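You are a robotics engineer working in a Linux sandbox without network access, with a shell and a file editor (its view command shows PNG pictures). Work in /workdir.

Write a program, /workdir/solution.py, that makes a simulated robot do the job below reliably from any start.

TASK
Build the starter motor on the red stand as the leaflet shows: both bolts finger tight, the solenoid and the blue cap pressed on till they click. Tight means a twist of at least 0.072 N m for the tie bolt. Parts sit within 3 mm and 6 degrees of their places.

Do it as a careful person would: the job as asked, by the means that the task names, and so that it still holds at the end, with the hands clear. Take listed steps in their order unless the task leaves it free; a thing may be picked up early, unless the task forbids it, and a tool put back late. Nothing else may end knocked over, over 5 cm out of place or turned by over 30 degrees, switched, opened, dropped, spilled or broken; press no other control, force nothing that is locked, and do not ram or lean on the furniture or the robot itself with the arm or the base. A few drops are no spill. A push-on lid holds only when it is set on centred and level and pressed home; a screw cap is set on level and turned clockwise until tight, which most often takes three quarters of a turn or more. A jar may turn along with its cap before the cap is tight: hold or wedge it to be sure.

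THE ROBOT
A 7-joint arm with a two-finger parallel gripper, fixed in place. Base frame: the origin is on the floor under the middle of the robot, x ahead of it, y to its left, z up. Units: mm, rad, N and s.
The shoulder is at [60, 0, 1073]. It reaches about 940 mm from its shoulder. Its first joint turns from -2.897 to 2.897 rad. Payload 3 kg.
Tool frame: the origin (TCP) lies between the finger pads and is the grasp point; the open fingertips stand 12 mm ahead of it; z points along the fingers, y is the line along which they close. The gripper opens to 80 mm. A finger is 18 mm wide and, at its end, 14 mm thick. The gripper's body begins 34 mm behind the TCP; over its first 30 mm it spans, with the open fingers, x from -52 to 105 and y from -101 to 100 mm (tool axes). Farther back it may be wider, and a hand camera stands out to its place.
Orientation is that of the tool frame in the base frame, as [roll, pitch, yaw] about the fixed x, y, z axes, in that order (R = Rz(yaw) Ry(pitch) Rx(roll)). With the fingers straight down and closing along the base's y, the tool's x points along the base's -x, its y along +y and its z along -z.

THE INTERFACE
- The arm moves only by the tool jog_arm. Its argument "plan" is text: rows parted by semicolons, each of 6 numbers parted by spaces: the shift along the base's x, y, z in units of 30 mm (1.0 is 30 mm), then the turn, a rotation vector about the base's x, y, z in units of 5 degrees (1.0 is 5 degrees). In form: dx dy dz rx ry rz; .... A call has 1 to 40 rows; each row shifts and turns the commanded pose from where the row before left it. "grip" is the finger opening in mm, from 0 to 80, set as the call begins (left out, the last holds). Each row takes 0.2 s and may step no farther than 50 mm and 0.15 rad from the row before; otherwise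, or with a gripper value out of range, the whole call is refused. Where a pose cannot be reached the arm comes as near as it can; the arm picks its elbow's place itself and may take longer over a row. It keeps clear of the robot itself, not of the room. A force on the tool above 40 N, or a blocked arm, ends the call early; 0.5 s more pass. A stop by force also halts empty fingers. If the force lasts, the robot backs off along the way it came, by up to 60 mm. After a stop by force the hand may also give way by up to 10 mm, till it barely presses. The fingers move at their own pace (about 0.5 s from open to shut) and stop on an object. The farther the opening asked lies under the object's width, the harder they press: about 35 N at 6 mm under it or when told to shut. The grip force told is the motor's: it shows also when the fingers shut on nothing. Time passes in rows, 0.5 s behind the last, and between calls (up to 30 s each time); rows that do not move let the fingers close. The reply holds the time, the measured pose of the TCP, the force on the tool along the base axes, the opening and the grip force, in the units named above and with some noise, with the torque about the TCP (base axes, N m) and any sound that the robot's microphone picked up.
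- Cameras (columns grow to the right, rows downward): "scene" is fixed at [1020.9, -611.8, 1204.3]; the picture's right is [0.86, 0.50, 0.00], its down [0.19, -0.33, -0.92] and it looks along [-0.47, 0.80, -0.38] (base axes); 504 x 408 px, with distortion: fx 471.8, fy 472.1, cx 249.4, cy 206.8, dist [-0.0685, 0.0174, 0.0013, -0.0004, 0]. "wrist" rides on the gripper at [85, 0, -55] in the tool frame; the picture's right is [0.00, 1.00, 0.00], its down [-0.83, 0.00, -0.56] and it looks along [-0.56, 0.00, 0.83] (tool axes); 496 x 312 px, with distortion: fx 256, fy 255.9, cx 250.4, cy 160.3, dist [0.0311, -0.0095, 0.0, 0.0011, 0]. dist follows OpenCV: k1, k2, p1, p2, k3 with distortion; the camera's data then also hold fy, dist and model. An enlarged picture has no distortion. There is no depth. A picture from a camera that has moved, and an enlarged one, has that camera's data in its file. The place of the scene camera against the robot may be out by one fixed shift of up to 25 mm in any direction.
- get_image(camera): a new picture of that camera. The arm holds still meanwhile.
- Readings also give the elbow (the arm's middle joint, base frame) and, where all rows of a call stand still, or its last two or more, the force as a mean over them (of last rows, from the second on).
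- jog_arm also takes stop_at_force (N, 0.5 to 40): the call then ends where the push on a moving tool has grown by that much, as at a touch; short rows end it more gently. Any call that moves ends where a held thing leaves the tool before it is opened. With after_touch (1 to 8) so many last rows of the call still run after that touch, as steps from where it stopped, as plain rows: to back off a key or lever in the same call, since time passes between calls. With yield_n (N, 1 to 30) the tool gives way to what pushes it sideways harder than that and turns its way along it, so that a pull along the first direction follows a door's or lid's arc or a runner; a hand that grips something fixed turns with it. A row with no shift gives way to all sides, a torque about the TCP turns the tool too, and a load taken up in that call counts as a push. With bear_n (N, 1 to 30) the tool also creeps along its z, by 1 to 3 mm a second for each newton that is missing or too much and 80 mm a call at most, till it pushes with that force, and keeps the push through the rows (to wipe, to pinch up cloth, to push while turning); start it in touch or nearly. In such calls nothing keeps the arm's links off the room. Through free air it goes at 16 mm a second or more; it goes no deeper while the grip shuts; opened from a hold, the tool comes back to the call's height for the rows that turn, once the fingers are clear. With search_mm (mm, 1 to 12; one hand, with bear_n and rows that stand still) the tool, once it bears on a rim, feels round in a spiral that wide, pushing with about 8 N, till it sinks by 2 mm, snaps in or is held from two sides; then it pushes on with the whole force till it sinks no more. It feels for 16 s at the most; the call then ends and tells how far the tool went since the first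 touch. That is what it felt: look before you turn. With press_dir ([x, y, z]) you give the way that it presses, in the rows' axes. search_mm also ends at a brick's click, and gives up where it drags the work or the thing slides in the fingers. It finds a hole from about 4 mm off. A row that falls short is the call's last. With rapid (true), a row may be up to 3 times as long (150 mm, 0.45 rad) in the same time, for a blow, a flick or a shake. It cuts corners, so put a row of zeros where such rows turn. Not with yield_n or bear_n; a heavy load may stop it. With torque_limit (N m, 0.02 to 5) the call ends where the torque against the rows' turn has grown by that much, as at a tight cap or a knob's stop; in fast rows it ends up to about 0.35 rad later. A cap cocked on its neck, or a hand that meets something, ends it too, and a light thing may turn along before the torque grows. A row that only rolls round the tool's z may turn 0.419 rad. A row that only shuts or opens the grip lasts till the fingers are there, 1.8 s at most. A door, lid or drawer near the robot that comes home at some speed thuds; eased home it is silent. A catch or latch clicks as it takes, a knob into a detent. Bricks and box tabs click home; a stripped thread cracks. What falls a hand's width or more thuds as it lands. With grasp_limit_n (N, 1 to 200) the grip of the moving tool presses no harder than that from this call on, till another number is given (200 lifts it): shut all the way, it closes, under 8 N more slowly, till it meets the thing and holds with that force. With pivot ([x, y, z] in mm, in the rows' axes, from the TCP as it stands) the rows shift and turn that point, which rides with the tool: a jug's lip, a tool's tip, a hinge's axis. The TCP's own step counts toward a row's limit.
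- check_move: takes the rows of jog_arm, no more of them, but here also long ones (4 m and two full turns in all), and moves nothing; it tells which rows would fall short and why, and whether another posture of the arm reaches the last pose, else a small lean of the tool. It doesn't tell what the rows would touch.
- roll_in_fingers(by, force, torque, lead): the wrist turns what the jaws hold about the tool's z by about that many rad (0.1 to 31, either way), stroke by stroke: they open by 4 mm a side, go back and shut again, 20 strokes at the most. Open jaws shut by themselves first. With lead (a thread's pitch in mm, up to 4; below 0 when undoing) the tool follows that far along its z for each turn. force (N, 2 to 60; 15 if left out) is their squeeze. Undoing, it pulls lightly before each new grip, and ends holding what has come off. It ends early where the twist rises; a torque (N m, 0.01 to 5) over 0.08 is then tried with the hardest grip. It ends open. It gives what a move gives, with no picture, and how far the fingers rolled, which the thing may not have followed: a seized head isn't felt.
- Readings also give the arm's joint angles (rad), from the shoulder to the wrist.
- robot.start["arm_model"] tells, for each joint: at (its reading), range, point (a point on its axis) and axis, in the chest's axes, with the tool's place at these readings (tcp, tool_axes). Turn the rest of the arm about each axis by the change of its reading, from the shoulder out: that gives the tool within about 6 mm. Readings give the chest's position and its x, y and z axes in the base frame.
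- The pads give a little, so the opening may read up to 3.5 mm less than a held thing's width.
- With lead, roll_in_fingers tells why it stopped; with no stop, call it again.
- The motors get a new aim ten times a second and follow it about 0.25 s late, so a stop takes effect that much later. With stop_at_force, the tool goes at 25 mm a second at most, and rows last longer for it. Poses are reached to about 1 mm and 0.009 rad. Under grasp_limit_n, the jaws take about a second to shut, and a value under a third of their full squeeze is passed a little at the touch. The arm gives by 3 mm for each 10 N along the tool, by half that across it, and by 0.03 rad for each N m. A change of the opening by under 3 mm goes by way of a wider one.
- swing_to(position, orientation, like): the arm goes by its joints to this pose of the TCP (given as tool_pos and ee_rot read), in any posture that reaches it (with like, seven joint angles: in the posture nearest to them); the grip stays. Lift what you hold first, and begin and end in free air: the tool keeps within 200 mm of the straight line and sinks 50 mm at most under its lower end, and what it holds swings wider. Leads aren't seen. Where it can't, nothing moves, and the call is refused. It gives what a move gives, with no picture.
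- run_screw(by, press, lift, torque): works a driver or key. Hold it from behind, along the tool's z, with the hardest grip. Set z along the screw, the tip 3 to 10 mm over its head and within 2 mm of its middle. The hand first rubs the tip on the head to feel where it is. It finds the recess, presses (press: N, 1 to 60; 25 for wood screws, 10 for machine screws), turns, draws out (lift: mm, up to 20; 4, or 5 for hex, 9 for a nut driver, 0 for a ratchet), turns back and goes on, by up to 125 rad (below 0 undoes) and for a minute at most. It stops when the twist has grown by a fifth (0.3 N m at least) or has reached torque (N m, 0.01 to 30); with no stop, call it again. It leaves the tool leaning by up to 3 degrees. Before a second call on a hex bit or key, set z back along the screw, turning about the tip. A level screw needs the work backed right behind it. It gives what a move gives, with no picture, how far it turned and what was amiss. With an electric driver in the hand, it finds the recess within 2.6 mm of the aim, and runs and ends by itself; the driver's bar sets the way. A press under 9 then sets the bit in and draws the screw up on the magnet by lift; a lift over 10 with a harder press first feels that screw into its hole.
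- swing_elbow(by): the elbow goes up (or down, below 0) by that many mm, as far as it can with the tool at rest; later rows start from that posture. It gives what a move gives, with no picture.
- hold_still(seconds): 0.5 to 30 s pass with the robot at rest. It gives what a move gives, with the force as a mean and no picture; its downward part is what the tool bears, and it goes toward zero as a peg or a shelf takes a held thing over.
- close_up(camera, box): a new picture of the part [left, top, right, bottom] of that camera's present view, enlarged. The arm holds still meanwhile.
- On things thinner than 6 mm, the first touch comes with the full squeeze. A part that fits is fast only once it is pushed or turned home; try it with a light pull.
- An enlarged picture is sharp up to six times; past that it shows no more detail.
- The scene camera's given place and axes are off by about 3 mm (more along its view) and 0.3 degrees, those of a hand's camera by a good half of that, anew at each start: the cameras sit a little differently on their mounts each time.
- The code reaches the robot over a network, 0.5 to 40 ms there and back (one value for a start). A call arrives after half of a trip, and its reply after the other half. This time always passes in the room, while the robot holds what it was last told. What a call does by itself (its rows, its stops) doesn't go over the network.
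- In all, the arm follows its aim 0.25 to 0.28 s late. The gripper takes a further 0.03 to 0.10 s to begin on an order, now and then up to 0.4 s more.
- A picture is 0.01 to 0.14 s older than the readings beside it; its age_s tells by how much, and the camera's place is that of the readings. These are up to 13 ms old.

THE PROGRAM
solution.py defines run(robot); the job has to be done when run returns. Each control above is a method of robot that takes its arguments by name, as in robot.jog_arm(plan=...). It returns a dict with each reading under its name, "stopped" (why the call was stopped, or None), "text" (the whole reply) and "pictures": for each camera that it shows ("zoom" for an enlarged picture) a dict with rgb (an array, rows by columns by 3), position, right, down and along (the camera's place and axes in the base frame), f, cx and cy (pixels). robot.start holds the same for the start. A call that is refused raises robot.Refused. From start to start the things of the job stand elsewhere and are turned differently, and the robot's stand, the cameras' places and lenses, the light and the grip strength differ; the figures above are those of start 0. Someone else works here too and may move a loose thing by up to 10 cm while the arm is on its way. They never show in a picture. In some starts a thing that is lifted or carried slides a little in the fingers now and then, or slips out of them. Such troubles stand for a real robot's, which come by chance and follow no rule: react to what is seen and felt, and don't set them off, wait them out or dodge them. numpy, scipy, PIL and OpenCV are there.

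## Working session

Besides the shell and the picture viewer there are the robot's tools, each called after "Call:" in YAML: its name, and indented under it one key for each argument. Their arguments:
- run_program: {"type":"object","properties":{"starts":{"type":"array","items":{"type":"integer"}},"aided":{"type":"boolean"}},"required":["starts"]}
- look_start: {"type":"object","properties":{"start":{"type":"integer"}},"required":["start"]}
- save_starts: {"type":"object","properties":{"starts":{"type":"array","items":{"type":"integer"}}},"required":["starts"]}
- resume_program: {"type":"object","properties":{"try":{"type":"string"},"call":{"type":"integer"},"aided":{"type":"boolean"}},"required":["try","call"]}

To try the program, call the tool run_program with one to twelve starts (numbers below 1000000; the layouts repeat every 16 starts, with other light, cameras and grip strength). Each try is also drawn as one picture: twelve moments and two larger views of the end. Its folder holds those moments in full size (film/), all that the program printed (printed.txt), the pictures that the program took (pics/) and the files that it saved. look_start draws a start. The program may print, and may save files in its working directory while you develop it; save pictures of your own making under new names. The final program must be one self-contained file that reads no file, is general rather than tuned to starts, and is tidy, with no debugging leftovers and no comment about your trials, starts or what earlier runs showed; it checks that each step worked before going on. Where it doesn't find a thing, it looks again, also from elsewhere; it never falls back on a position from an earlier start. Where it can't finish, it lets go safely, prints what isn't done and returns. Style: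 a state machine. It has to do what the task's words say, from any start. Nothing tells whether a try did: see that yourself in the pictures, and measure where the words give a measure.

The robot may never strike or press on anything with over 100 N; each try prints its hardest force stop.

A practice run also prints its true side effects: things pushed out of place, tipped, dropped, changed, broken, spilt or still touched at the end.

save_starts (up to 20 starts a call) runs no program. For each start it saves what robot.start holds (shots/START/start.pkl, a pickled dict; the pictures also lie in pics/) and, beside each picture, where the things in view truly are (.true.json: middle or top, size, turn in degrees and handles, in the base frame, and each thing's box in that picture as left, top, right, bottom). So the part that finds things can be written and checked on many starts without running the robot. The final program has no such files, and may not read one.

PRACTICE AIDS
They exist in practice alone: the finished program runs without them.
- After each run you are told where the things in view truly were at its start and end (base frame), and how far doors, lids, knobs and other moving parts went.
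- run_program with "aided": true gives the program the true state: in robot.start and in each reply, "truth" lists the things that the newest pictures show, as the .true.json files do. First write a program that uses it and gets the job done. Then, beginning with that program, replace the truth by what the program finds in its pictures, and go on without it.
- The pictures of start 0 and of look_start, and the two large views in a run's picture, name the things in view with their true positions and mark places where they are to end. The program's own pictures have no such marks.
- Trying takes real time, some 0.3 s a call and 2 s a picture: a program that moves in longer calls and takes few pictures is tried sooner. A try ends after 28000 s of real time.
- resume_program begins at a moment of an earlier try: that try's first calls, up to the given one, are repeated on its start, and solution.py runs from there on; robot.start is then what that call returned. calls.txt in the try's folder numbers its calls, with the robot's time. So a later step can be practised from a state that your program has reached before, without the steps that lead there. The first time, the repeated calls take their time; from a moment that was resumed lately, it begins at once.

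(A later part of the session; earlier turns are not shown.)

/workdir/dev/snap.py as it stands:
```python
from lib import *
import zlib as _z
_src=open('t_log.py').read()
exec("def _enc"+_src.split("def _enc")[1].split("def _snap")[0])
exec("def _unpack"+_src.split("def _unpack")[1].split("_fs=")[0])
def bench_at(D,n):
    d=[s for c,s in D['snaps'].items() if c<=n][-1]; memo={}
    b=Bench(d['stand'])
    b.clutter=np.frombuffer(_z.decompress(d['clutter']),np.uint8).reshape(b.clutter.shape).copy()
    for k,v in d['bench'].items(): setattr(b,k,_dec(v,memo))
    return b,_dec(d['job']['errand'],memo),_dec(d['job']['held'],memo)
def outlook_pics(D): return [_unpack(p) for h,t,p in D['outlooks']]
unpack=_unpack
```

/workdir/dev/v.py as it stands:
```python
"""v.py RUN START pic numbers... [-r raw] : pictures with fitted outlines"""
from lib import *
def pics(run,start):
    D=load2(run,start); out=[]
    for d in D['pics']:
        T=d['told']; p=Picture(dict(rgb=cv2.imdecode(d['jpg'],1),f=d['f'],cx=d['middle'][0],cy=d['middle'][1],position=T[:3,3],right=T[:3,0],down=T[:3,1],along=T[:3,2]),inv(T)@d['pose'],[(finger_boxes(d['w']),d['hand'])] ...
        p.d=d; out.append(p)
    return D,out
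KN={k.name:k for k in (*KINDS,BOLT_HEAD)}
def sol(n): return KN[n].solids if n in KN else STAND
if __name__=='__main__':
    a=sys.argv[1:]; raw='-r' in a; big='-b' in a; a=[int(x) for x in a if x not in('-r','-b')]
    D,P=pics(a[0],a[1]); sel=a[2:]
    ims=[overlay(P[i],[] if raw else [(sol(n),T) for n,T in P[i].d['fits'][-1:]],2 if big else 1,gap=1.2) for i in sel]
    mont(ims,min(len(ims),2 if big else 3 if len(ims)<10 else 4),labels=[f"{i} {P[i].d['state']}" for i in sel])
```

```bash
cd /workdir; cat src/g_job.py | sed -n 1,520p
```

```text
# ---------------------------------------------------------------------------- the job

SURE_LEAD, GOOD_LEAD, FAINT_LEAD = 99, 1.5, 0.6     # scores of the places at which a lost part may be
MOST_SAG = 40       # a part that has slipped, and was caught again, may hang this much lower


def polar(bearing, radius, z):
    return apply(shift(*SHOULDER[:2]) @ turn('z', bearing), (radius, 0, z))


@dataclass(eq=False)
class Outlook:
    """A view of the bench from above."""
    hand: np.ndarray
    target: np.ndarray
    picture: Picture = None


def outlooks_over(bench, turned):
    """Views that cover the bench: a sweep from the robot's side, and one from over the far parts."""
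    bearings = bearing_of(bench.stand[:3, 3]) + turned + np.arange(84, -85, -14)
    for sweep, aside, slant, middle, radii in ((bearings, 0, 14, 590, (410, 600, 820)),
                                               (bearings[::-1] + 7, 180, 0, 760, (660, 860))):
        for bearing in sweep:
            hand = viewpoint(polar(bearing, middle, bench.height), bearing + aside, slant, 465, 0)
            for target in (polar(bearing, radius, bench.height) for radius in radii):
                (x, y, _), (hand_x, _, _) = apply(inv(bench.stand), [target, hand[:3, 3]])
                if abs(x - 60) < 640 and abs(y) < 350 and hand_x > -470:
                    yield Outlook(hand, target)


class Trouble(Exception):
    """The job cannot go on."""


class Bump(Exception):
    """The arm met something on its way."""


class Job:
    """The state machine. Each state is a method that returns the next state."""

    def __init__(self, robot):
        self.robot = robot
        self.arm = Arm(robot)
        self.camera = HandCamera(robot, self.arm)
        self.steps = list(LEAFLET)
        self.records = defaultdict(Counter)     # for each step: how often what has gone wrong
        self.bench = self.errand = None
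        self.held = None        # the part's pose in the hand
        self.source = None      # and where it was taken from
        self.views = []         # pictures of the part that is about to be taken
        self.outlooks = []      # the bench as it looked at first
        self.unsearched = []    # those outlooks from which a lost part has not been sought yet
        self.leads = []         # where it may be
        self.followed = []      # the leads that have been looked at
        self.finds = []         # and what looked like the part there
        self.doubts = []        # what is done but could not be confirmed
        self.trouble = None     # why the job was given up

    def run(self, state):
        while state:
            try:
                state = state()
            except Bump:
                state = self.draw_back
            except (Trouble, self.robot.Refused) as trouble:
                state = None if state == self.let_go else self.let_go if self.trouble else self.put_back
                self.trouble = self.trouble or trouble
        self.report()

    def report(self):
        if self.steps:
            print(f'Stopped at the {self.step.kind.name}: {self.trouble}.')
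            print('Not done:', ', '.join(step.kind.name for step in self.steps))
        else:
            print('The starter motor is built.')
        for doubt in self.doubts:
            print('Not confirmed:', doubt)

    # ------------------------------------------------------------------------ helpers

    @property
    def step(self):
        return self.steps[0]

    @property
    def tries(self):
        return self.records[len(self.steps)]

    @property
    def part(self):
        return self.errand.part

    @property
    def seat(self):
        return self.bench.stand @ shift(*self.step.seat)

    @property
    def leeway(self):
        """How far a part may be turned from its place: little at first, but always less than the task allows."""
        return min(3.5 + self.tries['the part does not sit right'] / 2, 5.5)

    def pin_offset(self):
        """How far the pin for a planet gear stands from its proper place."""
        if not self.errand.final or self.step.kind is not PLANET:
            return np.zeros(3)
        pins = apply(self.bench.fitted[1].pose, [(*pin, 54) for pin in PINS])
        return min(pins - self.seat[:3, 3], key=norm)

    def sunk(self, pose):
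        """How far the part has to rise from this pose to come out of its hole."""
        return max(0, -self.bench.relief(self.part).gap(pose[:3, 3], 0)) * (lean_of(pose) < 20)

    def destination(self):
        """The hand's pose at which the part is let go, and how far above that it begins to engage."""
        errand = self.errand
        drop, entry = errand.band.drop, self.part.kind.entry - self.step.proud
        if not errand.final:
            drop, entry = 0, self.sunk(errand.place)
        return shift(*self.pin_offset() + (0, 0, drop)) @ errand.place @ inv(self.held), entry - drop

    def above_part(self, hand, gap):
        """This pose of the hand, raised till the fingers are that far above the part."""
        return shift(z=self.part.top + gap - apply(hand, finger_points(self.errand.opening))[:, 2].min()) @ hand

    def holds(self):
        return self.arm.opening > 1.5

    def clicked(self):
        heard = self.arm.sounds.split('pop')[-1]    # with a pop, a catch comes undone
        return 'snap' in heard or 'click' in heard

    def again(self, state, why, most):
        self.tries[why] += 1
        if self.tries[why] > most:
            raise Trouble(why)
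        return state

    def travel(self, goal, opening):
        """Takes the empty hand to the goal. The fingers move only once they are clear."""
        arm, route, gently = self.arm, high_route(self.bench, self.arm.aim, goal), {}
        if len(route) > 1 and route[0][2, 3] > arm.aim[2, 3] and abs(opening - arm.opening) > 1:
            arm.move(route.pop(0))
        if len(route) > 1 and norm((route[-2] - goal)[:2]) < 0.01 and self.bench.is_tight_for(goal):
            if arm.move(*route[:-1], grip=float(opening)):
                raise Bump
            arm.raise_elbow()
            route, gently = [goal], {'step': 5, 'stop_at_force': 8}
        if arm.move(*route, grip=float(opening), **gently):
            raise Bump

    def untwist(self):
        """Takes a twist out of the arm, high above the bench."""
        if self.arm.is_twisted():
            bearing = bearing_of(self.bench.stand[:3, 3])
            clear = shift(*polar(bearing, 480, self.bench.height + 340)) @ attitude(bearing)
            self.arm.move(*high_route(self.bench, self.arm.aim, clear))
            if self.arm.pose[2, 3] < clear[2, 3] - 40:
                raise Bump
            self.arm.straighten(clear)

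    def face(self, thing, heading, distance):
        """Takes the camera to see a thing from as near to this side and distance as the arm allows."""
        view = plan_view(self.bench, thing, heading, distance)
        if view is None:
            raise Trouble(f'there is no view of the {thing.kind.name}')
        self.untwist()
        self.travel(view, 80)

    def look_at(self, thing, heading, distance, margin=8):
        self.face(thing, heading, distance)
        return self.shoot(thing, margin)

    def shoot(self, thing, margin=8):
        """A picture of a thing that knows what else may hide it."""
        picture = self.camera.shoot(thing.bounds(margin))
        picture.screens += self.bench.solids_near(thing.middle, 130, thing.pose)
        return picture

    def look_out(self, outlook):
        if norm((outlook.hand - self.arm.aim)[:3, 3]) > 5:
            self.untwist()
            self.travel(outlook.hand, 80)
        return self.camera.shoot(outlook.target, 2.5)

    def two_views(self, thing, margin=8):
        """Pictures of a thing under the hand: one from here and one from farther round."""
        distance = 130 + thing.kind.height - thing.kind.bands[0].low
        return [self.shoot(thing, margin), self.look_at(thing, heading_of(self.arm.aim) + 50, distance, margin)]

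    def makes_out_grip(self):
        """Sees how the part lies in the fingers now, as it may have turned or slid. Returns whether it could."""
        part, hand = self.part, self.arm.pose
        part.pose = hand @ self.held
        pictures = [self.shoot(part, 12)]
        pose = find_in_hand(pictures, part, hand)
        least = 0.2 if abs(self.arm.opening - self.errand.band.width) < 5 else 0.35
        if seen := likeness(pictures, part.kind.solids, pose) > least:
            part.pose, self.held = pose, inv(hand) @ pose
        return seen

    def sits_right(self):
        kind, off = self.part.kind, inv(self.seat) @ self.part.pose
        turned = abs(wrap(yaw_of(off), kind.period)) if kind.keyed else 0
        return norm(off[:2, 3]) < 2.5 and off[2, 3] < self.step.proud + 1.6 and max(turned, lean_of(off)) < self.leeway

    def carrier_swing(self, pictures):
        """Sees where the planet gears have pushed their carrier. Returns how far they have turned it."""
        bench, (carrier, *gears) = self.bench, self.bench.fitted[1:]
        for thing in (carrier, *gears):
            for picture in pictures:
                picture.screens[1:] = bench.solids_near(thing.middle, 130, thing.pose)
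            thing.pose = refit(pictures, thing.kind, thing.pose).pose
        x, y, _ = bench.stand[:3, :3].T @ np.transpose([gear.middle - carrier.middle for gear in (*gears, self.part)])
        swing = wrap(np.degrees(np.arctan2(-x, y)), 120).mean()
        if len(gears) == 2:
            carrier.pose[:3, :3] = (bench.stand @ turn('z', swing))[:3, :3]
        return swing

    def turn_carrier_back(self):
        """Draws the carrier round by the gear in the hand. For the play between them, the gear goes past its place."""
        stand = self.bench.stand
        swing = wrap(yaw_of(inv(stand) @ self.bench.fitted[1].pose), 120)
        past = stand @ turn('z', -np.clip(swing, -3.5, 3.5)) @ inv(stand) @ self.errand.place
        self.arm.align(at_height(past @ inv(self.held), self.arm.pose[2, 3] + 1.5), within=0.35)

    def bracket_swing(self, pictures):
        """How far a bolt has pushed the bracket's lug aside, instead of going through it."""
        pose = next(thing.pose for thing in self.bench.fitted if thing.kind is BRACKET)
        for picture in pictures:
            picture.screens[1:] = (BOLT.solids, self.part.pose), (BRACKET.solids[:1], pose)
        return yaw_of(inv(pose) @ search(pictures, BRACKET.solids[1:], pose, 1, range(-24, 25, 2)))

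    def bolt_gap(self):
        return (inv(self.seat) @ self.part.pose)[2, 3]

    def straddle(self, bolt):
        """Sets the open fingers plumb around a bolt's head."""
        head, relief = apply(bolt.pose, (0, 0, BOLT.bands[0].low + 12.5)), self.bench.relief(bolt)
        hands = sorted((shift(*head) @ attitude(yaw_of(bolt.pose) + 30 + 60 * k) for k in range(6)),
                       key=lambda hand: arm_cost(relief, hand) + min(finger_cost(relief, shift(z=4) @ hand, 18), 30))
        for higher, hand in enumerate(hands[:3]):
            self.travel(shift(z=15) @ hand, 18)
            self.arm.move(shift(z=higher) @ hand, step=3, stop_at_force=5)
            short = self.arm.aim[2, 3] - hand[2, 3]
            if short < 2.5 and not self.arm.align(shift(z=short + bool(self.arm.stopped)) @ hand):
                return
            self.arm.rise(15, step=6)
        raise Trouble("the fingers did not get around a bolt's head")

    def roll(self, bolt, turns, torque):
        """Turns a bolt in. Returns whether the twist rose to the torque, and how far the fingers rolled."""
        self.straddle(bolt)
        angle = self.arm.joints[6]
        reply = self.robot.roll_in_fingers(by=float(2 * np.pi * turns), force=20, torque=torque, lead=BOLT_PITCH)
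        self.arm.note(reply, disturbed=True)
        self.arm.rise(18, step=6)
        self.arm.roll_to(angle)
        return 'torque asked' in (reply['stopped'] or ''), reply['fingers rolled'] / (2 * np.pi)

    # ------------------------------------------------------------------------ states: looking around

    def find_stand(self):
        if tries := self.tries['the red stand was not found']:
            bearing = (45, 0, -45)[tries - 1]
            self.arm.move(viewpoint(polar(bearing, 600, BENCH_HEIGHT), bearing, 25, 450), grip=80)
        overviews = [Picture(self.robot.get_image(camera=name)['pictures'][name]) for name in ('scene', 'wrist')]
        for place in itertools.chain(*map(red_patches, overviews)):
            self.arm.move(viewpoint(place, bearing_of(place), 18, 380), grip=80)
            picture = self.camera.shoot(place, 1.7)
            chart = Chart(shift(*place[:2], BENCH_HEIGHT), (-160, 160), (-160, 160))
            scores = chart.circle_scores([picture], STAND_MARKS)
            (_, motor), (_, solenoid) = (chart.peaks(score, 1)[0] for score in scores)
            apart = (solenoid - motor)[:2, 3]
            if abs(norm(apart) - SOLENOID_X) < 5:
                self.bench = Bench(motor @ turn('z', np.degrees(np.arctan2(apart[1], apart[0]))))
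                return self.calibrate
        return self.again(self.find_stand, 'the red stand was not found', 3)

    def calibrate(self):
        stand = self.bench.stand
        middle = apply(stand, (20, 0, 65))
        corners = apply(stand, list(itertools.product((-36, 84), (-50, 50), (60, 77))))
        pictures = []
        for aside, slant, distance in ((0, 15, 300), (-80, 25, 200), (0, 50, 280), (0, 60, 170),
                                       (0, 10, 150), (80, 25, 200), (165, 15, 200)):
            self.arm.move(viewpoint(middle, bearing_of(middle) + aside, slant, distance))
            pictures.append(self.camera.shoot(corners, 6 if pictures else 1.7))
        stand, self.camera.mount = fit_mount(pictures, STAND, stand)
        self.arm.rise(self.bench.height + 330 - self.arm.aim[2, 3])
        if likeness(pictures, STAND, stand) < 0.58:
            self.camera.mount = np.eye(4)
            return self.again(self.find_stand, 'the housing on the stand was not recognised', 2)
        self.bench = Bench(stand)
        self.bench.wood = np.median(pictures[0].tones.reshape(-1, 3), 0)
        return self.survey

    def survey(self):
        bench = self.bench
        outlooks = list(outlooks_over(bench, 5 * self.tries['parts are missing']))
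        for outlook in outlooks:
            outlook.picture = self.look_out(outlook)
        self.outlooks = self.outlooks or outlooks
        pictures = [outlook.picture for outlook in outlooks]
        if bench.block is None:
            bench.find_block(pictures)
        for picture in pictures:
            picture.screens += bench.fixtures() + [(t.kind.solids, t.pose) for t in bench.loose if t.kind is ARMATURE]
        missing = Counter(step.kind for step in self.steps) - Counter(thing.kind for thing in bench.loose)
        bench.find_things(pictures, list(missing.elements()))
        if not bench.fitted:
            bench.find_clutter(pictures)
        if len(bench.loose) < len(self.steps) and not self.tries['parts are missing']:
            return self.again(self.survey, 'parts are missing', 3)
        return self.choose

    def lose(self):
        """The part may not be where it was thought to be: it fell or rolled, or someone moved it."""
        part, errand = self.part, self.errand
        poses = (shift(z=part.kind.entry / 2 * errand.final) @ errand.place,
                 part.pose if self.held is None else self.source)
        if self.held is not None:
            part.pose, self.held = self.arm.pose @ self.held, None
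            self.arm.grip(self.arm.opening + 10)
            self.arm.rise(40, step=8)
        self.leads = [Thing(part.kind, pose, SURE_LEAD if norm((pose - part.pose)[:2, 3]) < 30 else GOOD_LEAD)
                      for pose in poses]
        self.followed, self.finds = [], []
        self.bench.loose.remove(part)
        self.unsearched = sorted(self.outlooks, key=lambda outlook: norm(outlook.target - part.middle))
        sure = likeliest(self.leads).score == SURE_LEAD
        return self.again(self.examine if sure else self.scan, 'the part was lost', 12)

    def scan(self):
        """Looks over one more stretch of the bench for something that was not there at first."""
        if not self.unsearched:
            return self.regain if self.finds else self.choose
        stretch = sorted(self.unsearched[:5], key=self.outlooks.index)
        pictures = [self.look_out(outlook) for outlook in stretch]
        self.leads += self.bench.find_changes(pictures, [outlook.picture for outlook in stretch], self.part.kind)
        self.unsearched = self.unsearched[5:]
        return self.examine

    def examine(self):
        """Looks closely at what is most likely to be the lost part, and then again from other sides."""
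        bench, kind = self.bench, self.part.kind
        leads = [lead for lead in self.leads if lead.score >= (GOOD_LEAD if self.unsearched else FAINT_LEAD)
                 and all(norm(lead.middle - other.middle) > 20 for other in self.followed)]
        if not leads:
            return self.scan
        found, pictures = likeliest(leads), []
        self.followed.append(found)
        for sides, margin, span, least in (((-45, 75), 25 + kind.size / 2 - kind.radius, 25 + kind.size / 4, 0.17),
                                           ((150, 15), 15, 5 + kind.size / 4, 0.27)):
            pictures = pictures[:1] + [
                self.look_at(found, bearing_of(found.middle) + side, 200 + kind.height / 2, margin) for side in sides]
            for picture in pictures:
                picture.wipe_known_edges()
            found = bench.find_stray(pictures, kind, found.middle, span)
            if found.score < least:
                return self.examine
        self.finds.append(replace(found, pose=bench.set_down(pictures, found)))
        misled = self.tries['the part was not where it had been seen'] > 2
        return self.regain if found.score > (0.6 if misled else 0.4) else self.examine

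    def regain(self):
        """Takes the best of the finds for the lost part."""
        found = likeliest(self.finds)
        before, now = (norm((thing.middle - self.seat[:3, 3])[:2]) for thing in (self.part, found))
        self.part.pose, self.part.balked = found.pose, []
        self.bench.loose.append(self.part)
        if self.errand.final and self.sits_right():
            return self.inspect
        return self.recheck if self.errand.final and before < 70 and now > 45 else self.choose

    def recheck(self):
        """Takes the last step back, to see whether a part that came down on the motor has undone it."""
        bench = self.bench
        if not bench.fitted or LEAFLET[len(bench.fitted) - 1].fastening:
            return self.choose
        part = bench.fitted.pop()
        bench.loose.append(part)
        self.steps.insert(0, LEAFLET[len(bench.fitted)])
        self.errand = replace(self.errand, part=part, place=part.pose, final=True, anyhow=False)
        self.face(part, bearing_of(part.middle), 130 + part.kind.height - part.kind.bands[0].low)
        return self.inspect

    # ------------------------------------------------------------------------ states: taking a part

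    def choose(self):
        """Decides which part to move next, how to hold it and where to take it."""
        bench = self.bench
        if self.trouble:
            return self.let_go
        if all(thing.kind is not self.step.kind for thing in bench.loose):
            return self.again(self.survey, 'parts are missing', 3)
        errands = [plan_parking(bench, part) for part in walled_in(bench)] if self.step.kind is RING else []
        self.errand = next((errand for errand in errands if errand.part), None) or plan_step(bench, self.step)
        if not self.errand.part:
            raise Trouble('the hand cannot get at the part')
        return self.again(self.locate if self.errand.band else self.rake, 'the part was tried too often', 16)

    def rake(self):
        """Strokes a part out of a place in which the fingers cannot get around it."""
        arm, part, errand = self.arm, self.part, self.errand
        hand = part.pose @ errand.grip
        self.travel(self.above_part(hand, 12), 0)
        touched = arm.move(shift(z=-7 * errand.drags) @ hand, step=2, stop_at_force=4)
        if touched and not errand.drags:
            arm.rise(1)
        feel = {'bear_n': 5, 'press_dir': [0, 0, -1]} if touched and errand.drags else {'stop_at_force': 10}
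        arm.follow(rows_along((arm.aim, errand.place @ inv(part.pose) @ arm.aim), 4.5), **feel)
        arm.move(self.above_part(arm.aim, 15), step=4)
        part.pose = errand.place
        return self.lose

    def locate(self):
        part, kind, errand = self.part, self.part.kind, self.errand
        distance = 160 + kind.height - kind.bands[0].low * part.stands
        self.views = [self.look_at(part, heading_of(part.pose @ errand.grip), min(distance, 230))]
        self.arm.raise_elbow()
        seen = find_near(self.views, kind, part.pose, 6) if part.stands else part
        if kind in (ARMATURE, BOLT) or lean_of(seen.pose) > 0.01:
            pose = fit(self.views, kind.solids, seen.pose, (2, 2, 0, 0.03, 0.03, 0.05),
                       reaches=(1.5, 1, 0.6, 0.3), about=shift(*seen.neck[:3, 3]))
            seen = Thing(kind, pose, likeness(self.views, kind.solids, pose))
        if seen.score < 0.27:
            return self.lose
        part.pose = seen.pose
        plan = partial(plan_fitting, step=self.step) if errand.final else plan_grab if errand.anyhow else plan_parking
        self.errand = plan(self.bench, part)
        return self.approach if self.errand.part else self.choose

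    def approach(self):
        part, kind, errand = self.part, self.part.kind, self.errand
        self.travel(self.above_part(part.pose @ errand.grip @ errand.skew, 15), errand.opening)
        picture = self.shoot(part, 5)
        lean = 0.03 * (lean_of(part.pose) > 0.01)
        pose = fit([*self.views, picture], kind.solids, part.pose, (2, 2, 0.2, lean, lean, 0.05),
                   about=shift(*part.neck[:3, 3]))
        in_sight = len(picture.outline(kind.solids, pose, 1)[0]) > 3 * kind.radius
        if in_sight and likeness([picture], kind.solids, pose) < 0.12:
            why = 'the part was not where it had been seen'
            return self.again(self.lose if self.tries[why] == 2 else self.locate, why, 6)
        part.pose = pose
        return self.take

    def take(self):
        arm, part, errand = self.arm, self.part, self.errand
        hand = part.pose @ errand.grip @ errand.skew
        arm.align(self.above_part(hand, 5))
        if arm.move(hand, step=3, stop_at_force=5):
            if arm.pose[2, 3] > hand[2, 3] + 2:
                part.balked.append(hand)
                return self.back_off
            arm.rise(0.5)
        arm.grip(0)
        if not (self.holds() and (errand.anyhow or -5 < arm.opening - errand.band.width < 3)):
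            return self.back_off
        x, _, z, _, tilt, _ = row_between(np.eye(4), inv(arm.pose) @ hand)
        self.held = twist((x, 0, z, 0, tilt, 0)) @ inv(errand.grip)
        self.source = part.pose
        if (sunk := self.sunk(part.pose)) > 3:
            arm.move(shift(*part.pose[:3, 2] * (sunk + 3)) @ arm.aim, step=6)
        return self.carry

    def back_off(self):
        self.arm.grip(self.errand.opening)
        self.arm.move(self.above_part(self.arm.aim, 15), step=6)
        return self.again(self.locate, 'the part could not be gripped', 5)

    def carry(self):
        arm = self.arm
        home, entry = self.destination()
        goal = shift(z=entry + 8) @ home
        if self.holds():
            rows = low_route(self.bench, arm.aim, goal, self.part, self.held)
            if not arm.follow(rows):
                arm.raise_elbow()
                arm.move(goal, step=10)
            if arm.stopped and self.holds():
                raise Bump
        if not self.holds():
            return self.lose
        return self.insert if self.errand.anyhow else self.check_grip

    def check_grip(self):
        part, errand = self.part, self.errand
        if not self.holds():
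            return self.lose
        if not self.makes_out_grip():
            return self.set_aside if errand.final else self.insert
        if not part.kind.keyed:
            errand.place = errand.place @ turn('z', yaw_of(inv(errand.place) @ part.pose))
        return self.check_tip if part.kind is BOLT and errand.final else self.insert

    def check_tip(self):
        """Sees where a bolt's tip is. It hardly stands out, so it is looked at against two backgrounds."""
        arm, pictures = self.arm, []
        for _ in range(2):
            arm.rise(20)
            pictures.append(self.camera.shoot(apply(arm.pose @ self.held, circle(20, 0))))
            pictures[-1].pose, pictures[-1].screens = inv(arm.pose) @ pictures[-1].pose, []
        if not self.holds():
            return self.lose
        self.held = find_tip(pictures, self.held)
        return self.insert

    def set_aside(self):
        """Sets out to put down a part that may hang lower in the fingers than is known, to take it afresh."""
        place, relief = self.errand.place, self.bench.relief(self.part)
        if self.errand.final:
            place = min((shift(*spot) @ turn('z', yaw) for spot in self.bench.free_spots(self.part, 3)
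                         for yaw in range(0, 360, 30)), key=lambda pose: arm_cost(relief, pose @ inv(self.held)))
        self.held = self.held @ inv(place) @ shift(z=-MOST_SAG) @ place
        self.errand = replace(self.errand, place=place, final=False, anyhow=True)
        return self.carry

    # ------------------------------------------------------------------------ states: fitting a part
```

```bash
cd /workdir; sed -n 520,660p src/g_job.py
```

```text
    # ------------------------------------------------------------------------ states: fitting a part

    def insert(self):
        arm, final = self.arm, self.errand.final
        home, entry = self.destination()
        left, enough, touched = entry + 4, 3 if entry > 20 else 2, False
        short = final and (self.part.kind is CAN or self.errand.band.drop)
        lowest = 1.5 if short else -5 - MOST_SAG * self.errand.anyhow
        arm.align(shift(z=left) @ home)
        for _ in range(6 * self.holds()):
            heights = [left]
            while heights[-1] > lowest:
                heights.append(heights[-1] - (3 if 6 < heights[-1] < left - 8 else 1))
            touched = arm.follow([shift(z=height - left) @ arm.aim for height in heights[1:]], stop_at_force=8)
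            before = left = arm.pose[2, 3] - home[2, 3]
            if left < enough or not (touched and final and self.holds()):
                break
            arm.rise(-3.5, step=1.2)    # the chamfers may guide it in
            if arm.pose[2, 3] - home[2, 3] > max(before - 1, enough):
                arm.rise(3, step=3)
                arm.follow([arm.aim] * 4, bear_n=10, search_mm=3, press_dir=[0, 0, -1])
            left = arm.pose[2, 3] - home[2, 3]
            if left < enough or before - left < 0.7 or norm((arm.pose - home)[:2, 3]) > 3:
                break
        if not self.holds():
            return self.release if left < entry + 4 else self.lose
        if touched and left > enough + 0.5 and entry > 3 and not self.errand.anyhow:
            arm.rise(entry + 8 - left, step=5)
            why = 'the part would not go in'
            return self.again(self.set_aside if self.tries[why] == 3 else self.check_grip, why, 6)
        return self.release

    def release(self):
        arm, part, errand = self.arm, self.part, self.errand
        if self.pin_offset().any() and self.holds():
            self.turn_carrier_back()
        part.pose, part.balked, self.held = errand.place, [], None
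        arm.grip(errand.band.width + (6 if errand.final and not errand.band.drop else 16))
        arm.move(self.above_part(arm.aim, 15 + errand.band.drop), step=5)
        if errand.final:
            return self.inspect
        part.parked += 1
        if self.trouble:
            return self.let_go
        if part.stands:
            return self.recheck if errand.anyhow else self.choose
        part.pose = errand.place = shift(z=-self.bench.hovering(part)) @ part.pose
        return self.lose

    def inspect(self):
        part, kind = self.part, BOLT_HEAD if self.part.kind is BOLT else self.part.kind
        pictures = self.two_views(Thing(kind, part.pose), {PLANET: 30, BOLT_HEAD: 16}.get(kind, 8))
        seen = refit(pictures, kind, part.pose)
        if seen.score < 0.3:
            return self.lose
        part.pose = seen.pose
        swung = kind is PLANET and abs(self.carrier_swing(pictures)) > self.leeway and self.steps[1].kind is not PLANET
        if swung or not self.sits_right() or kind is BOLT_HEAD and abs(self.bracket_swing(pictures)) > 7:
            return self.again(self.locate, 'the part does not sit right', 4)
        return {'screw': self.run_down, 'press': self.press}.get(self.step.fastening, self.tick_off)

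    def run_down(self):
        """Screws a bolt in till just short of the bracket, which one tight bolt alone would tip."""
        bolt = self.part
        reached, turns = self.roll(bolt, np.clip((self.bolt_gap() - 0.25) / BOLT_PITCH, 0.1, 4), 0.08)
        pictures = self.two_views(Thing(BOLT_HEAD, bolt.pose), 16)
        bolt.pose = likeliest(refit(pictures, BOLT_HEAD, shift(z=-sunk) @ bolt.pose, 1)
                              for sunk in np.arange(turns * BOLT_PITCH, -0.5, -1)).pose
        if self.bolt_gap() > (1.2 if reached else 0.6):
            return self.again(self.run_down, 'the bolt does not go in', 7)
        return self.tighten if self.bench.fitted[-1].kind is BOLT else self.tick_off

    def tighten(self):
        """Tightens the two bolts in turn, till neither gives any more."""
        done = self.tries['tighten']
        self.tries['tighten'] += 1
        torque = (0.06, 0.14)[done] if done < 2 else 0.1
        firm = done >= 2
        for bolt in (self.bench.fitted[-1], self.part):
            reached, turns = self.roll(bolt, 0.3 if done == 1 else 0.6, torque)
            firm = firm and reached and turns < 0.05
            picture = self.shoot(Thing(BOLT_HEAD, bolt.pose), 16)
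            bolt.pose[:3, :3] = refit([picture], BOLT_HEAD, bolt.pose, 1).pose[:3, :3]
        if not firm and done < 6:
            return self.tighten
        if not firm:
            self.doubts.append('that the tie bolts are tight')
        return self.tick_off

    def press(self):
        """Presses on the part with the shut fingertips till it clicks."""
        arm, part = self.arm, self.part
        if not self.clicked():
            top, relief = shift(*part.middle[:2], part.top), self.bench.relief(part)
            hand = min((top @ attitude(yaw_of(self.seat) + side, tilt) @ shift(-6 * np.sign(tilt), 0, -12)
                        for side in (0, 180) for tilt in range(-30, 31, 10)), key=lambda hand: arm_cost(relief, hand))
            self.travel(shift(z=8) @ hand, 0)
            if arm.rise(-20, step=1.2, stop_at_force=4) and not self.clicked():
                arm.rise(-7, step=1.5)
            arm.rise(25, step=5)
        return self.tick_off if self.clicked() else self.again(self.locate, 'the part does not click', 3)

    def tick_off(self):
        self.bench.loose.remove(self.part)
        self.bench.fitted.append(self.part)
        self.steps.pop(0)
        self.arm.sounds = ''
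        return self.choose if self.steps else self.finish

    def finish(self):
        self.arm.rise(80)

    # ------------------------------------------------------------------------ states: giving way

    def draw_back(self):
        """Takes the hand up from whatever it has met, and tries another way."""
        self.again(None, 'the arm met something on its way', 3)
        self.arm.rise(40, step=8)
        if self.held is not None:
            return self.carry if self.errand.anyhow or not self.holds() or self.makes_out_grip() else self.set_aside
        if not self.errand:
            return self.survey
        self.part.balked.append(self.part.pose @ self.errand.grip @ self.errand.skew)
        return self.inspect if self.errand.final and self.sits_right() else self.choose

    def put_back(self):
        """Sets out to leave what the hand holds where it was taken from."""
        if self.held is None:
            return self.let_go
        self.errand = replace(self.errand, place=self.source, final=False)
        return self.carry

    def let_go(self):
        self.arm.grip(self.arm.opening + 10)
        self.arm.rise(max(BENCH_HEIGHT + 330 - self.arm.aim[2, 3], 10), step=10)


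def run(robot):
    job = Job(robot)
    job.run(job.find_stand)
```

```bash
cd /workdir; grep -n "def low_route" -A62 src/f_plan.py
```

```text
352:def low_route(bench, start, goal, part, held):
353-    """The rows of a way to above the goal on which a carried part, should it fall, comes to least harm."""
354-    relief, load = bench.relief(part), Thing(part.kind, held).skin()
355-    points = np.vstack([finger_points(part.kind.bands[0].width)[::5], load])
356-    first, way = coordinates(start), coordinates(goal) - coordinates(start)
357-    across = np.r_[way[1], -way[0], 0, 0, 0, 0] / max(norm(way[:2]), 150)
358-    routes = []
359-    for aside, shares in [(0, ()), *itertools.product((-220, -160, -100, -50, 50, 100, 160, 220),
360-                                                      ((0.15,), (0.5,), (0.9,), (0.2, 1.1)))]:
361-        corners = [hand_at(first + share * way + aside * across) for share in shares]
362-        track = [start, *rows_along((start, *corners, goal), 10)]
363-        to_go = [norm((apply(hand, points) - apply(goal, points))[:, :2], axis=1).max() for hand in track]
364-        margins = [max(margin for margin in relief.MARGINS if margin <= min(7, rest / 5)) for rest in to_go]
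365-        heights = ndimage.maximum_filter1d(lowest_heights(relief, track, points, margins), 5) + 9
366-        heights[-1] = max(heights[-1], goal[2, 3])
367-        hurdles, count = ndimage.label([relief.height_at(apply(hand, load), 12).max() > 0.5 for hand in track])
368-        for hurdle in range(1, count + 1):
369-            heights[hurdles == hurdle] = heights[hurdles == hurdle].max()
370-        route = [at_height(hand, z) for hand, z in zip(track, heights)]
371-        wrists, rooms = zip(*map(posture, route[::3]))
372-        inside = bench.inside(np.array([apply(hand, load.mean(0)) for hand in route]))
373-        brink = np.maximum(100 + 0.75 * part.kind.size - inside, 0)
374-        cost = (heights - start[2, 3] + 25 + 150 * (hurdles > 0) + 2 * brink).sum()
375-        cost += sum(200 * flip_cost(hand, wrist) + 9 * bench.crowding(relief, hand[:3, 3])
376-                    for hand, wrist in zip(route[::3], wrists))
377-        routes.append((inside[len(route) // 4:].min() < 70 or min(rooms) < -2, cost, route))
378-    route = min(routes, key=lambda option: option[:2])[2]
379-    return [row for leg in ((start, route[0]), route) for row in rows_along(leg, 22)]
380-
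381-
```

```bash
cd /workdir/dev; cat f2.py | head -40; python3 f2.py 039 040 041 2>&1 | tail -70
```

```text
"""f2.py RUNS: accepted finds of strays: score, hue miss, overlap"""
from v import *
from snap import bench_at
import re
def overlap(b,t):
    fl=apply(t.pose,t.kind.flesh[::1+len(t.kind.flesh)//500]); S=b.solids_near(t.middle,t.kind.size/2)
    return min(np.any([np.zeros(len(fl),bool)]+[s.contains(apply(inv(T),fl+(0,0,l))) for ss,T in S for s in ss],0).mean() for l in (0,3))
def miss(b,P,t):
    body=t.kind.solids[0]; pts=np.vstack([circle(0.85*r,z) for r,z in body.section if r>body.radius/2])
    return min(norm(np.median(sample(p.hues,p.project(apply(t.pose,pts))),0)-b.hue-t.kind.hue) for p in P)/(0.14+0.2*norm(t.kind.hue)**2)
rows=defaultdict(list)
for run in map(int,sys.argv[1:]):
  for f in sorted(glob.glob(f'/workdir/runs/{run:03d}_start*/log.txt')):
    st=int(re.search(r'start(\d+)',f)[1]); txt=open(f).read()
    M=re.findall(r'best (\d+) (0\.\d+) stand\[([^\]]*)\] lean (\d+)[^\n]*\n(?:CHOOSE|RECHECK|INSPECT)[^\n]*call=(\d+)',txt)
    if not M: continue
    try: D,P=pics(run,st)
    except Exception: continue
    for i,s,v,lean,n in M:
        b,e,_=bench_at(D,int(n)-1); v=np.array(v.split(),float); T=shift(*v[:3]); T[:3,:3]=Rotation.from_euler('xyz',v[3:],degrees=True).as_matrix()
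        t=Thing(KN[e.part.kind.name],b.stand@T); i=int(i); m,o=miss(b,P[i-1:i+1],t),overlap(b,t)
        rows[t.kind.name].append(f'{s[1:]}/h{m:.1f}'+(f'/o{o:.2f}' if o>0.02 else '')+(f'({run}/{st}#{i},l{lean})' if float(s)<0.4 or m>1.3 or o>0.1 else ''))
for k,v in rows.items(): print(k,' '.join(sorted(v)))
pinion drive .72/h0.1 .72/h0.1
planet gear .35/h0.4/o0.05(41/146#58,l0) .42/h0.3 .44/h0.7 .52/h0.9 .53/h0.5 .54/h0.8 .58/h1.1
return spring .54/h0.2 .57/h0.5 .60/h0.5
armature .48/h0.4 .50/h1.2 .51/h0.9/o0.03
ring gear .64/h0.1
brush ring .61/h0.4 .63/h0.6 .64/h0.1 .65/h0.6
planet carrier .48/h0.7 .50/h0.1 .51/h0.2 .52/h0.4 .52/h0.5 .55/h0.1 .55/h0.4 .62/h0.2
blue cap .31/h2.2/o0.62(40/146#126,l24) .34/h2.2/o0.65(40/146#131,l18) .71/h0.4 .74/h0.2 .75/h0.1 .78/h0.0
bearing disc .81/h0.4 .81/h0.6
rear bracket .75/h0.3
tie bolt .63/h0.3 .66/h0.2 .67/h0.3
field yoke .76/h0.1
```

```bash
cd /workdir; cat dev/t_log.py; cat dev/s.sh; ls runs | tail -12
```

```text
# ======== development tail: logging, snapshots, resuming
import pickle as _pk, time as _t, traceback as _tb, base64 as _b64, zlib as _z, re as _re
RESUME = None
STOP_AT = None
def _six(T): return ' '.join(f'{v:.2f}' for v in np.r_[T[:3,3],np.degrees(Rotation.from_matrix(T[:3,:3]).as_euler('xyz'))])
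class _Log:
    n=0; pic=0; state=''; job=None; f=None; snaps={}; pics=[]; truth=None
def _say(*a):
    print(*a,file=_Log.f,flush=True)
class _Proxy:
    def __init__(s,r): s._r=r; s.start=r.start; s.Refused=r.Refused
    def __getattr__(s,name):
        fn=getattr(s._r,name)
        def call(**k):
            _Log.n+=1
            r=fn(**k)
            if r.get('truth'): _Log.truth=r['truth']
            if 'tool_pos' in r and name not in('get_image',) and (_Log.state not in('survey','calibrate','find_stand','scan') or r['stopped']):
                kk={a:b for a,b in k.items() if a!='plan'}
                extra=[l for l in r['text'].split('\n') if not _re.match(r'(time_s|tool_pos|ee_rot|ft_force|wrist_torque|gripper_width|grip_force|joint angles|joints allow|mean force|elbow|chest|$)',l)]
                _say(f"    #{_Log.n} {name} {k.get('plan','').count(';')+1} {kk} t={r['time_s']} p={r['tool_pos']} F={r['ft_force']} w={r['gripper_width']} g={r['grip_force']}",' | '.join(extra).replace('the force on the tool changed by as much as was asked; the commanded pose now lies on the row\'s line, as far along as the tool got','TOUCH').replace('the commanded pose is now the measured one','RESET')[:600])
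            return r
        return call
_like=likeness
def likeness(pictures,solids,pose,gap=0.8):
    v=_like(pictures,solids,pose,gap); j=_Log.job
    if _Log.state not in('survey','find_stand') and gap<1.4:
        for p in pictures:
            if not hasattr(p,'num'):
                p.num=len(_Log.pics); _Log.pics.append(dict(jpg=cv2.imencode('.png',p.rgb)[1],f=p.f,middle=p.middle,pose=p.pose,told=p.told,hand=p.screens[0][1] if p.screens else None,w=getattr(p,'w',80),state=_Log.state,n=_Log.n,fits=[]))
            _Log.pics[p.num]['fits'].append((next((k.name for k in (*KINDS,BOLT_HEAD) if k.solids is solids),'stand'),pose))
        if _Log.state not in('examine','run_down'): _say(f'  see {[p.num for p in pictures]} {v:.2f} stand[{_six(inv(j.bench.stand)@pose)}]', f'grip[{_six(inv(j.arm.pose)@pose@j.errand.grip)}]' if j.held is not None else '')
    return v
_ll=least_likeness
def least_likeness(pictures,solids,pose):
    likeness(pictures,solids,pose); return _ll(pictures,solids,pose)
_lk=likeliest
def likeliest(things):
    things=list(things); t=_lk(things); j=_Log.job
    _say(f'  best {len(_Log.pics)-1} {t.score:.2f} stand[{_six(inv(j.bench.stand)@t.pose)}] lean {lean_of(t.pose):.0f} of',' '.join(f'{x.score:.2f}/{lean_of(x.pose):.0f}' for x in sorted(things,key=lambda x:-x.score)[1:6])); return t
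_shoot=HandCamera.shoot
def _sh(s,*a,**k):
    p=_shoot(s,*a,**k); p.w=s.arm.opening; return p
HandCamera.shoot=_sh
def _pack(p): return dict(jpg=cv2.imencode('.jpg',p.rgb,[1,90])[1].tobytes(),f=p.f,middle=p.middle,pose=p.pose,told=p.told,hand=p.screens[0][1])
def _unpack(d):
    T=d['told']; return Picture(dict(rgb=cv2.imdecode(np.frombuffer(d['jpg'],np.uint8),1),f=d['f'],cx=d['middle'][0],cy=d['middle'][1],position=T[:3,3],right=T[:3,0],down=T[:3,1],along=T[:3,2]),inv(T)@d['pose'],[(finger_boxes(80),d['hand'])])
_fs=Bench.find_changes; _Log.scans=[]
def _fs2(s,ps,es,k):
    for p,e in zip(ps,es): _Log.scans.append((_Log.n,_pack(p),[id(o.picture) for o in _Log.job.outlooks].index(id(e)),k.name))
    return _fs(s,ps,es,k)
Bench.find_changes=_fs2
_ft=find_tip
def find_tip(pictures,held):
    r=_ft(pictures,held)
    _Log.tips.append((_Log.n,[dict(rgb=p.rgb,f=p.f,middle=p.middle,pose=p.pose) for p in pictures],held,r)); _say(f'  tip moved {(r-held)[:3,3].round(2)}'); return r
_Log.tips=[]
_note=Arm.note
def _nt(s,reply,*a,**k):
    aim=s.aim; r=_note(s,reply,*a,**k)
    if aim is not None: _Log.errs.append((_Log.n,_Log.state,bool(r),aim,s.pose,s.aim,reply.get('elbow'),reply.get('joint angles')))
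    return r
Arm.note=_nt; _Log.errs=[]
_again=Job.again
def _ag(s,state,why,most):
    if 'too often' not in why: _say('  AGAIN',why)
    return _again(s,state,why,most)
Job.again=_ag
def _enc(o):
    if isinstance(o,Kind): return ('K',o.name)
    if isinstance(o,Thing): return ('T',id(o),{k:_enc(v) for k,v in vars(o).items()})
    if isinstance(o,Errand): return ('G',{k:_enc(v) for k,v in vars(o).items()})
    if isinstance(o,Band): return ('B',dict(vars(o)))
    if isinstance(o,Prism): return ('P',o.corners,o.foot,o.top)
    if isinstance(o,list): return [_enc(x) for x in o]
    return o.copy() if isinstance(o,np.ndarray) else o
def _dec(o,memo):
    if isinstance(o,list): return [_dec(x,memo) for x in o]
    if isinstance(o,tuple) and isinstance(o[0],str):
        if o[0]=='K': return next(k for k in KINDS if k.name==o[1])
        if o[0]=='T': return memo.setdefault(o[1],Thing(**{k:_dec(v,memo) for k,v in o[2].items() if k!='eye'}))
        if o[0]=='G': return Errand(**{k:_dec(v,memo) for k,v in o[1].items()})
        if o[0]=='B': return Band(**o[1])
        if o[0]=='P': return Prism(*o[1:])
    return o
def _snap(j):
    b=j.bench
    return dict(state=_Log.state,steps=len(j.steps),aim=j.arm.aim,mount=j.camera.mount,stand=b.stand,
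        bench={k:_enc(v) for k,v in vars(b).items() if k not in('chart','stand','clutter')},clutter=_z.compress(b.clutter.tobytes()),job={k:_enc(getattr(j,k)) for k in('errand','held','source')})
def _wrap(name):
    fn=getattr(Job,name)
    def state(s):
        _Log.state=name
        if s.bench and name!='scan': _Log.snaps[_Log.n]=_snap(s)
        _say(f'{name.upper()} {s.step.kind.name if s.steps else ""} call={_Log.n} cpu={_t.process_time():.0f} real={_t.time()-_Log.t0:.0f}')
        if STOP_AT and STOP_AT==(name,len(s.steps)): return None
        e=s.errand
        if name=='approach': _say(f'  {e.part.kind.name} cost {e.cost:.1f} tilt {180-lean_of(e.grip):.0f} lean {180-lean_of(e.part.pose@e.grip):.0f}>{180-lean_of(e.place@e.grip):.0f} partlean {lean_of(e.part.pose):.0f}>{lean_of(e.place):.0f} w{e.band.width} z{e.grip[2,3]:.0f} open {e.opening} skew {lean_of(e.skew):.0f},{e.skew[1,3]:.0f} {"" if e.final else "PARK"}')
        if name=='rake': _say(f'  STROKE {e.part.kind.name} cost {e.cost:.1f} drags {e.drags} lean {180-lean_of(e.part.pose@e.grip):.0f} by {(inv(s.bench.stand)@(e.place-e.part.pose))[:2,3].round()}')
        r=fn(s)
        if name=='scan' and s.leads: _say('  leads',[(round(float(t.score),2),apply(inv(s.bench.stand),t.middle).round().astype(int).tolist(),round(lean_of(t.pose))) for t in sorted(s.leads,key=lambda t:-t.score)[:5]])
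        if name=='survey': _say('  found',len(s.bench.loose),[(t.kind.name[:9],round(float(t.score),2)) for t in s.bench.loose if 0<t.score<0.5])
        return r
    setattr(Job,name,state)
_names=list(vars(Job)); 
for _n in _names[_names.index('find_stand'):_names.index('let_go')+1]:
    if getattr(Job,_n).__code__.co_argcount==1 and _n not in('holds','clicked'): _wrap(_n)
def run(robot):
    _Log.f=open('log.txt','w'); _Log.t0=_t.time()
    try:
        if RESUME: _Log.n=RESUME[0]
        j=_Log.job=Job(_Proxy(robot)); first='find_stand'
        if RESUME:
            d=_pk.loads(_z.decompress(_b64.b64decode(RESUME[1]))); memo={}
            j.steps=j.steps[-d['steps']:]; j.arm.aim=d['aim']; j.arm.samples=6; j.camera.mount=d['mount']; j.bench=Bench(d['stand']); first=RESUME[2] or d['state']
            j.bench.clutter=np.frombuffer(_z.decompress(d['clutter']),np.uint8).reshape(j.bench.clutter.shape).copy()
            j.outlooks=[Outlook(h,t,_unpack(p)) for h,t,p in d['outlooks']]
            for k,v in d['bench'].items(): setattr(j.bench,k,_dec(v,memo))
            for k,v in d['job'].items(): setattr(j,k,_dec(v,memo))
        j.run(getattr(j,first))
    except Exception:
        print(_tb.format_exc()[-900:]); _say(_tb.format_exc())
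    _say(f'END left={len(_Log.job.steps)} call={_Log.n} cpu={_t.process_time():.0f} real={_t.time()-_Log.t0:.0f}')
    _pk.dump(dict(snaps=_Log.snaps,pics=_Log.pics,errs=_Log.errs,outlooks=[(o.hand,o.target,_pack(o.picture)) for o in _Log.job.outlooks],scans=_Log.scans,tips=_Log.tips),open('log.pkl','wb'))
#!/bin/bash
# s.sh RUN: the troubles of each start
for d in /workdir/runs/$(printf %03d $1)_start*; do echo "== $(basename $d)"; python3 - $d/log.txt <<'P'
import sys,re
st='';out=[]
for l in open(sys.argv[1]):
    l=l.rstrip()
    if re.match('[A-Z_]+ ',l) and 'call=' in l: st=re.sub(r' cpu.*','',l).replace('call=','@')
    t=None
    if 'AGAIN' in l and 'bolt does not go in' not in l and 'come tight' not in l: t=l.strip()[6:]
    elif 'partlean' in l and not re.search(r'partlean [0-7]>0 .*skew \S+ ?$',l) or 'STROKE' in l: t=l.strip()
    elif re.search('leant|left the tool|thud|crack|search_mm|RESET|blocked|fell short',l): t=re.sub(r'jog_arm|\{[^}]*\}| t=\S+| g=\S+|F=\[.*?\]','',l).strip().replace('the tool went since the first touch','went').replace('it sank and bears again, or is held from two sides','SANK')[:170]
    elif l.startswith('END') or 'Error' in l: t=l
    if t:
        if out and out[-1][1]==t: out[-1][2]+=1
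        else: out.append([st,t,1])
for s,t,n in out: print(' ',s if not t.startswith('END') else '',':',t,f'x{n}' if n>1 else '')
P
done
040_start148
040_start149
041_start140
041_start146
041_start150
041_start151
041_start152
041_start153
041_start154
041_start155
041_start156
041_start157
```

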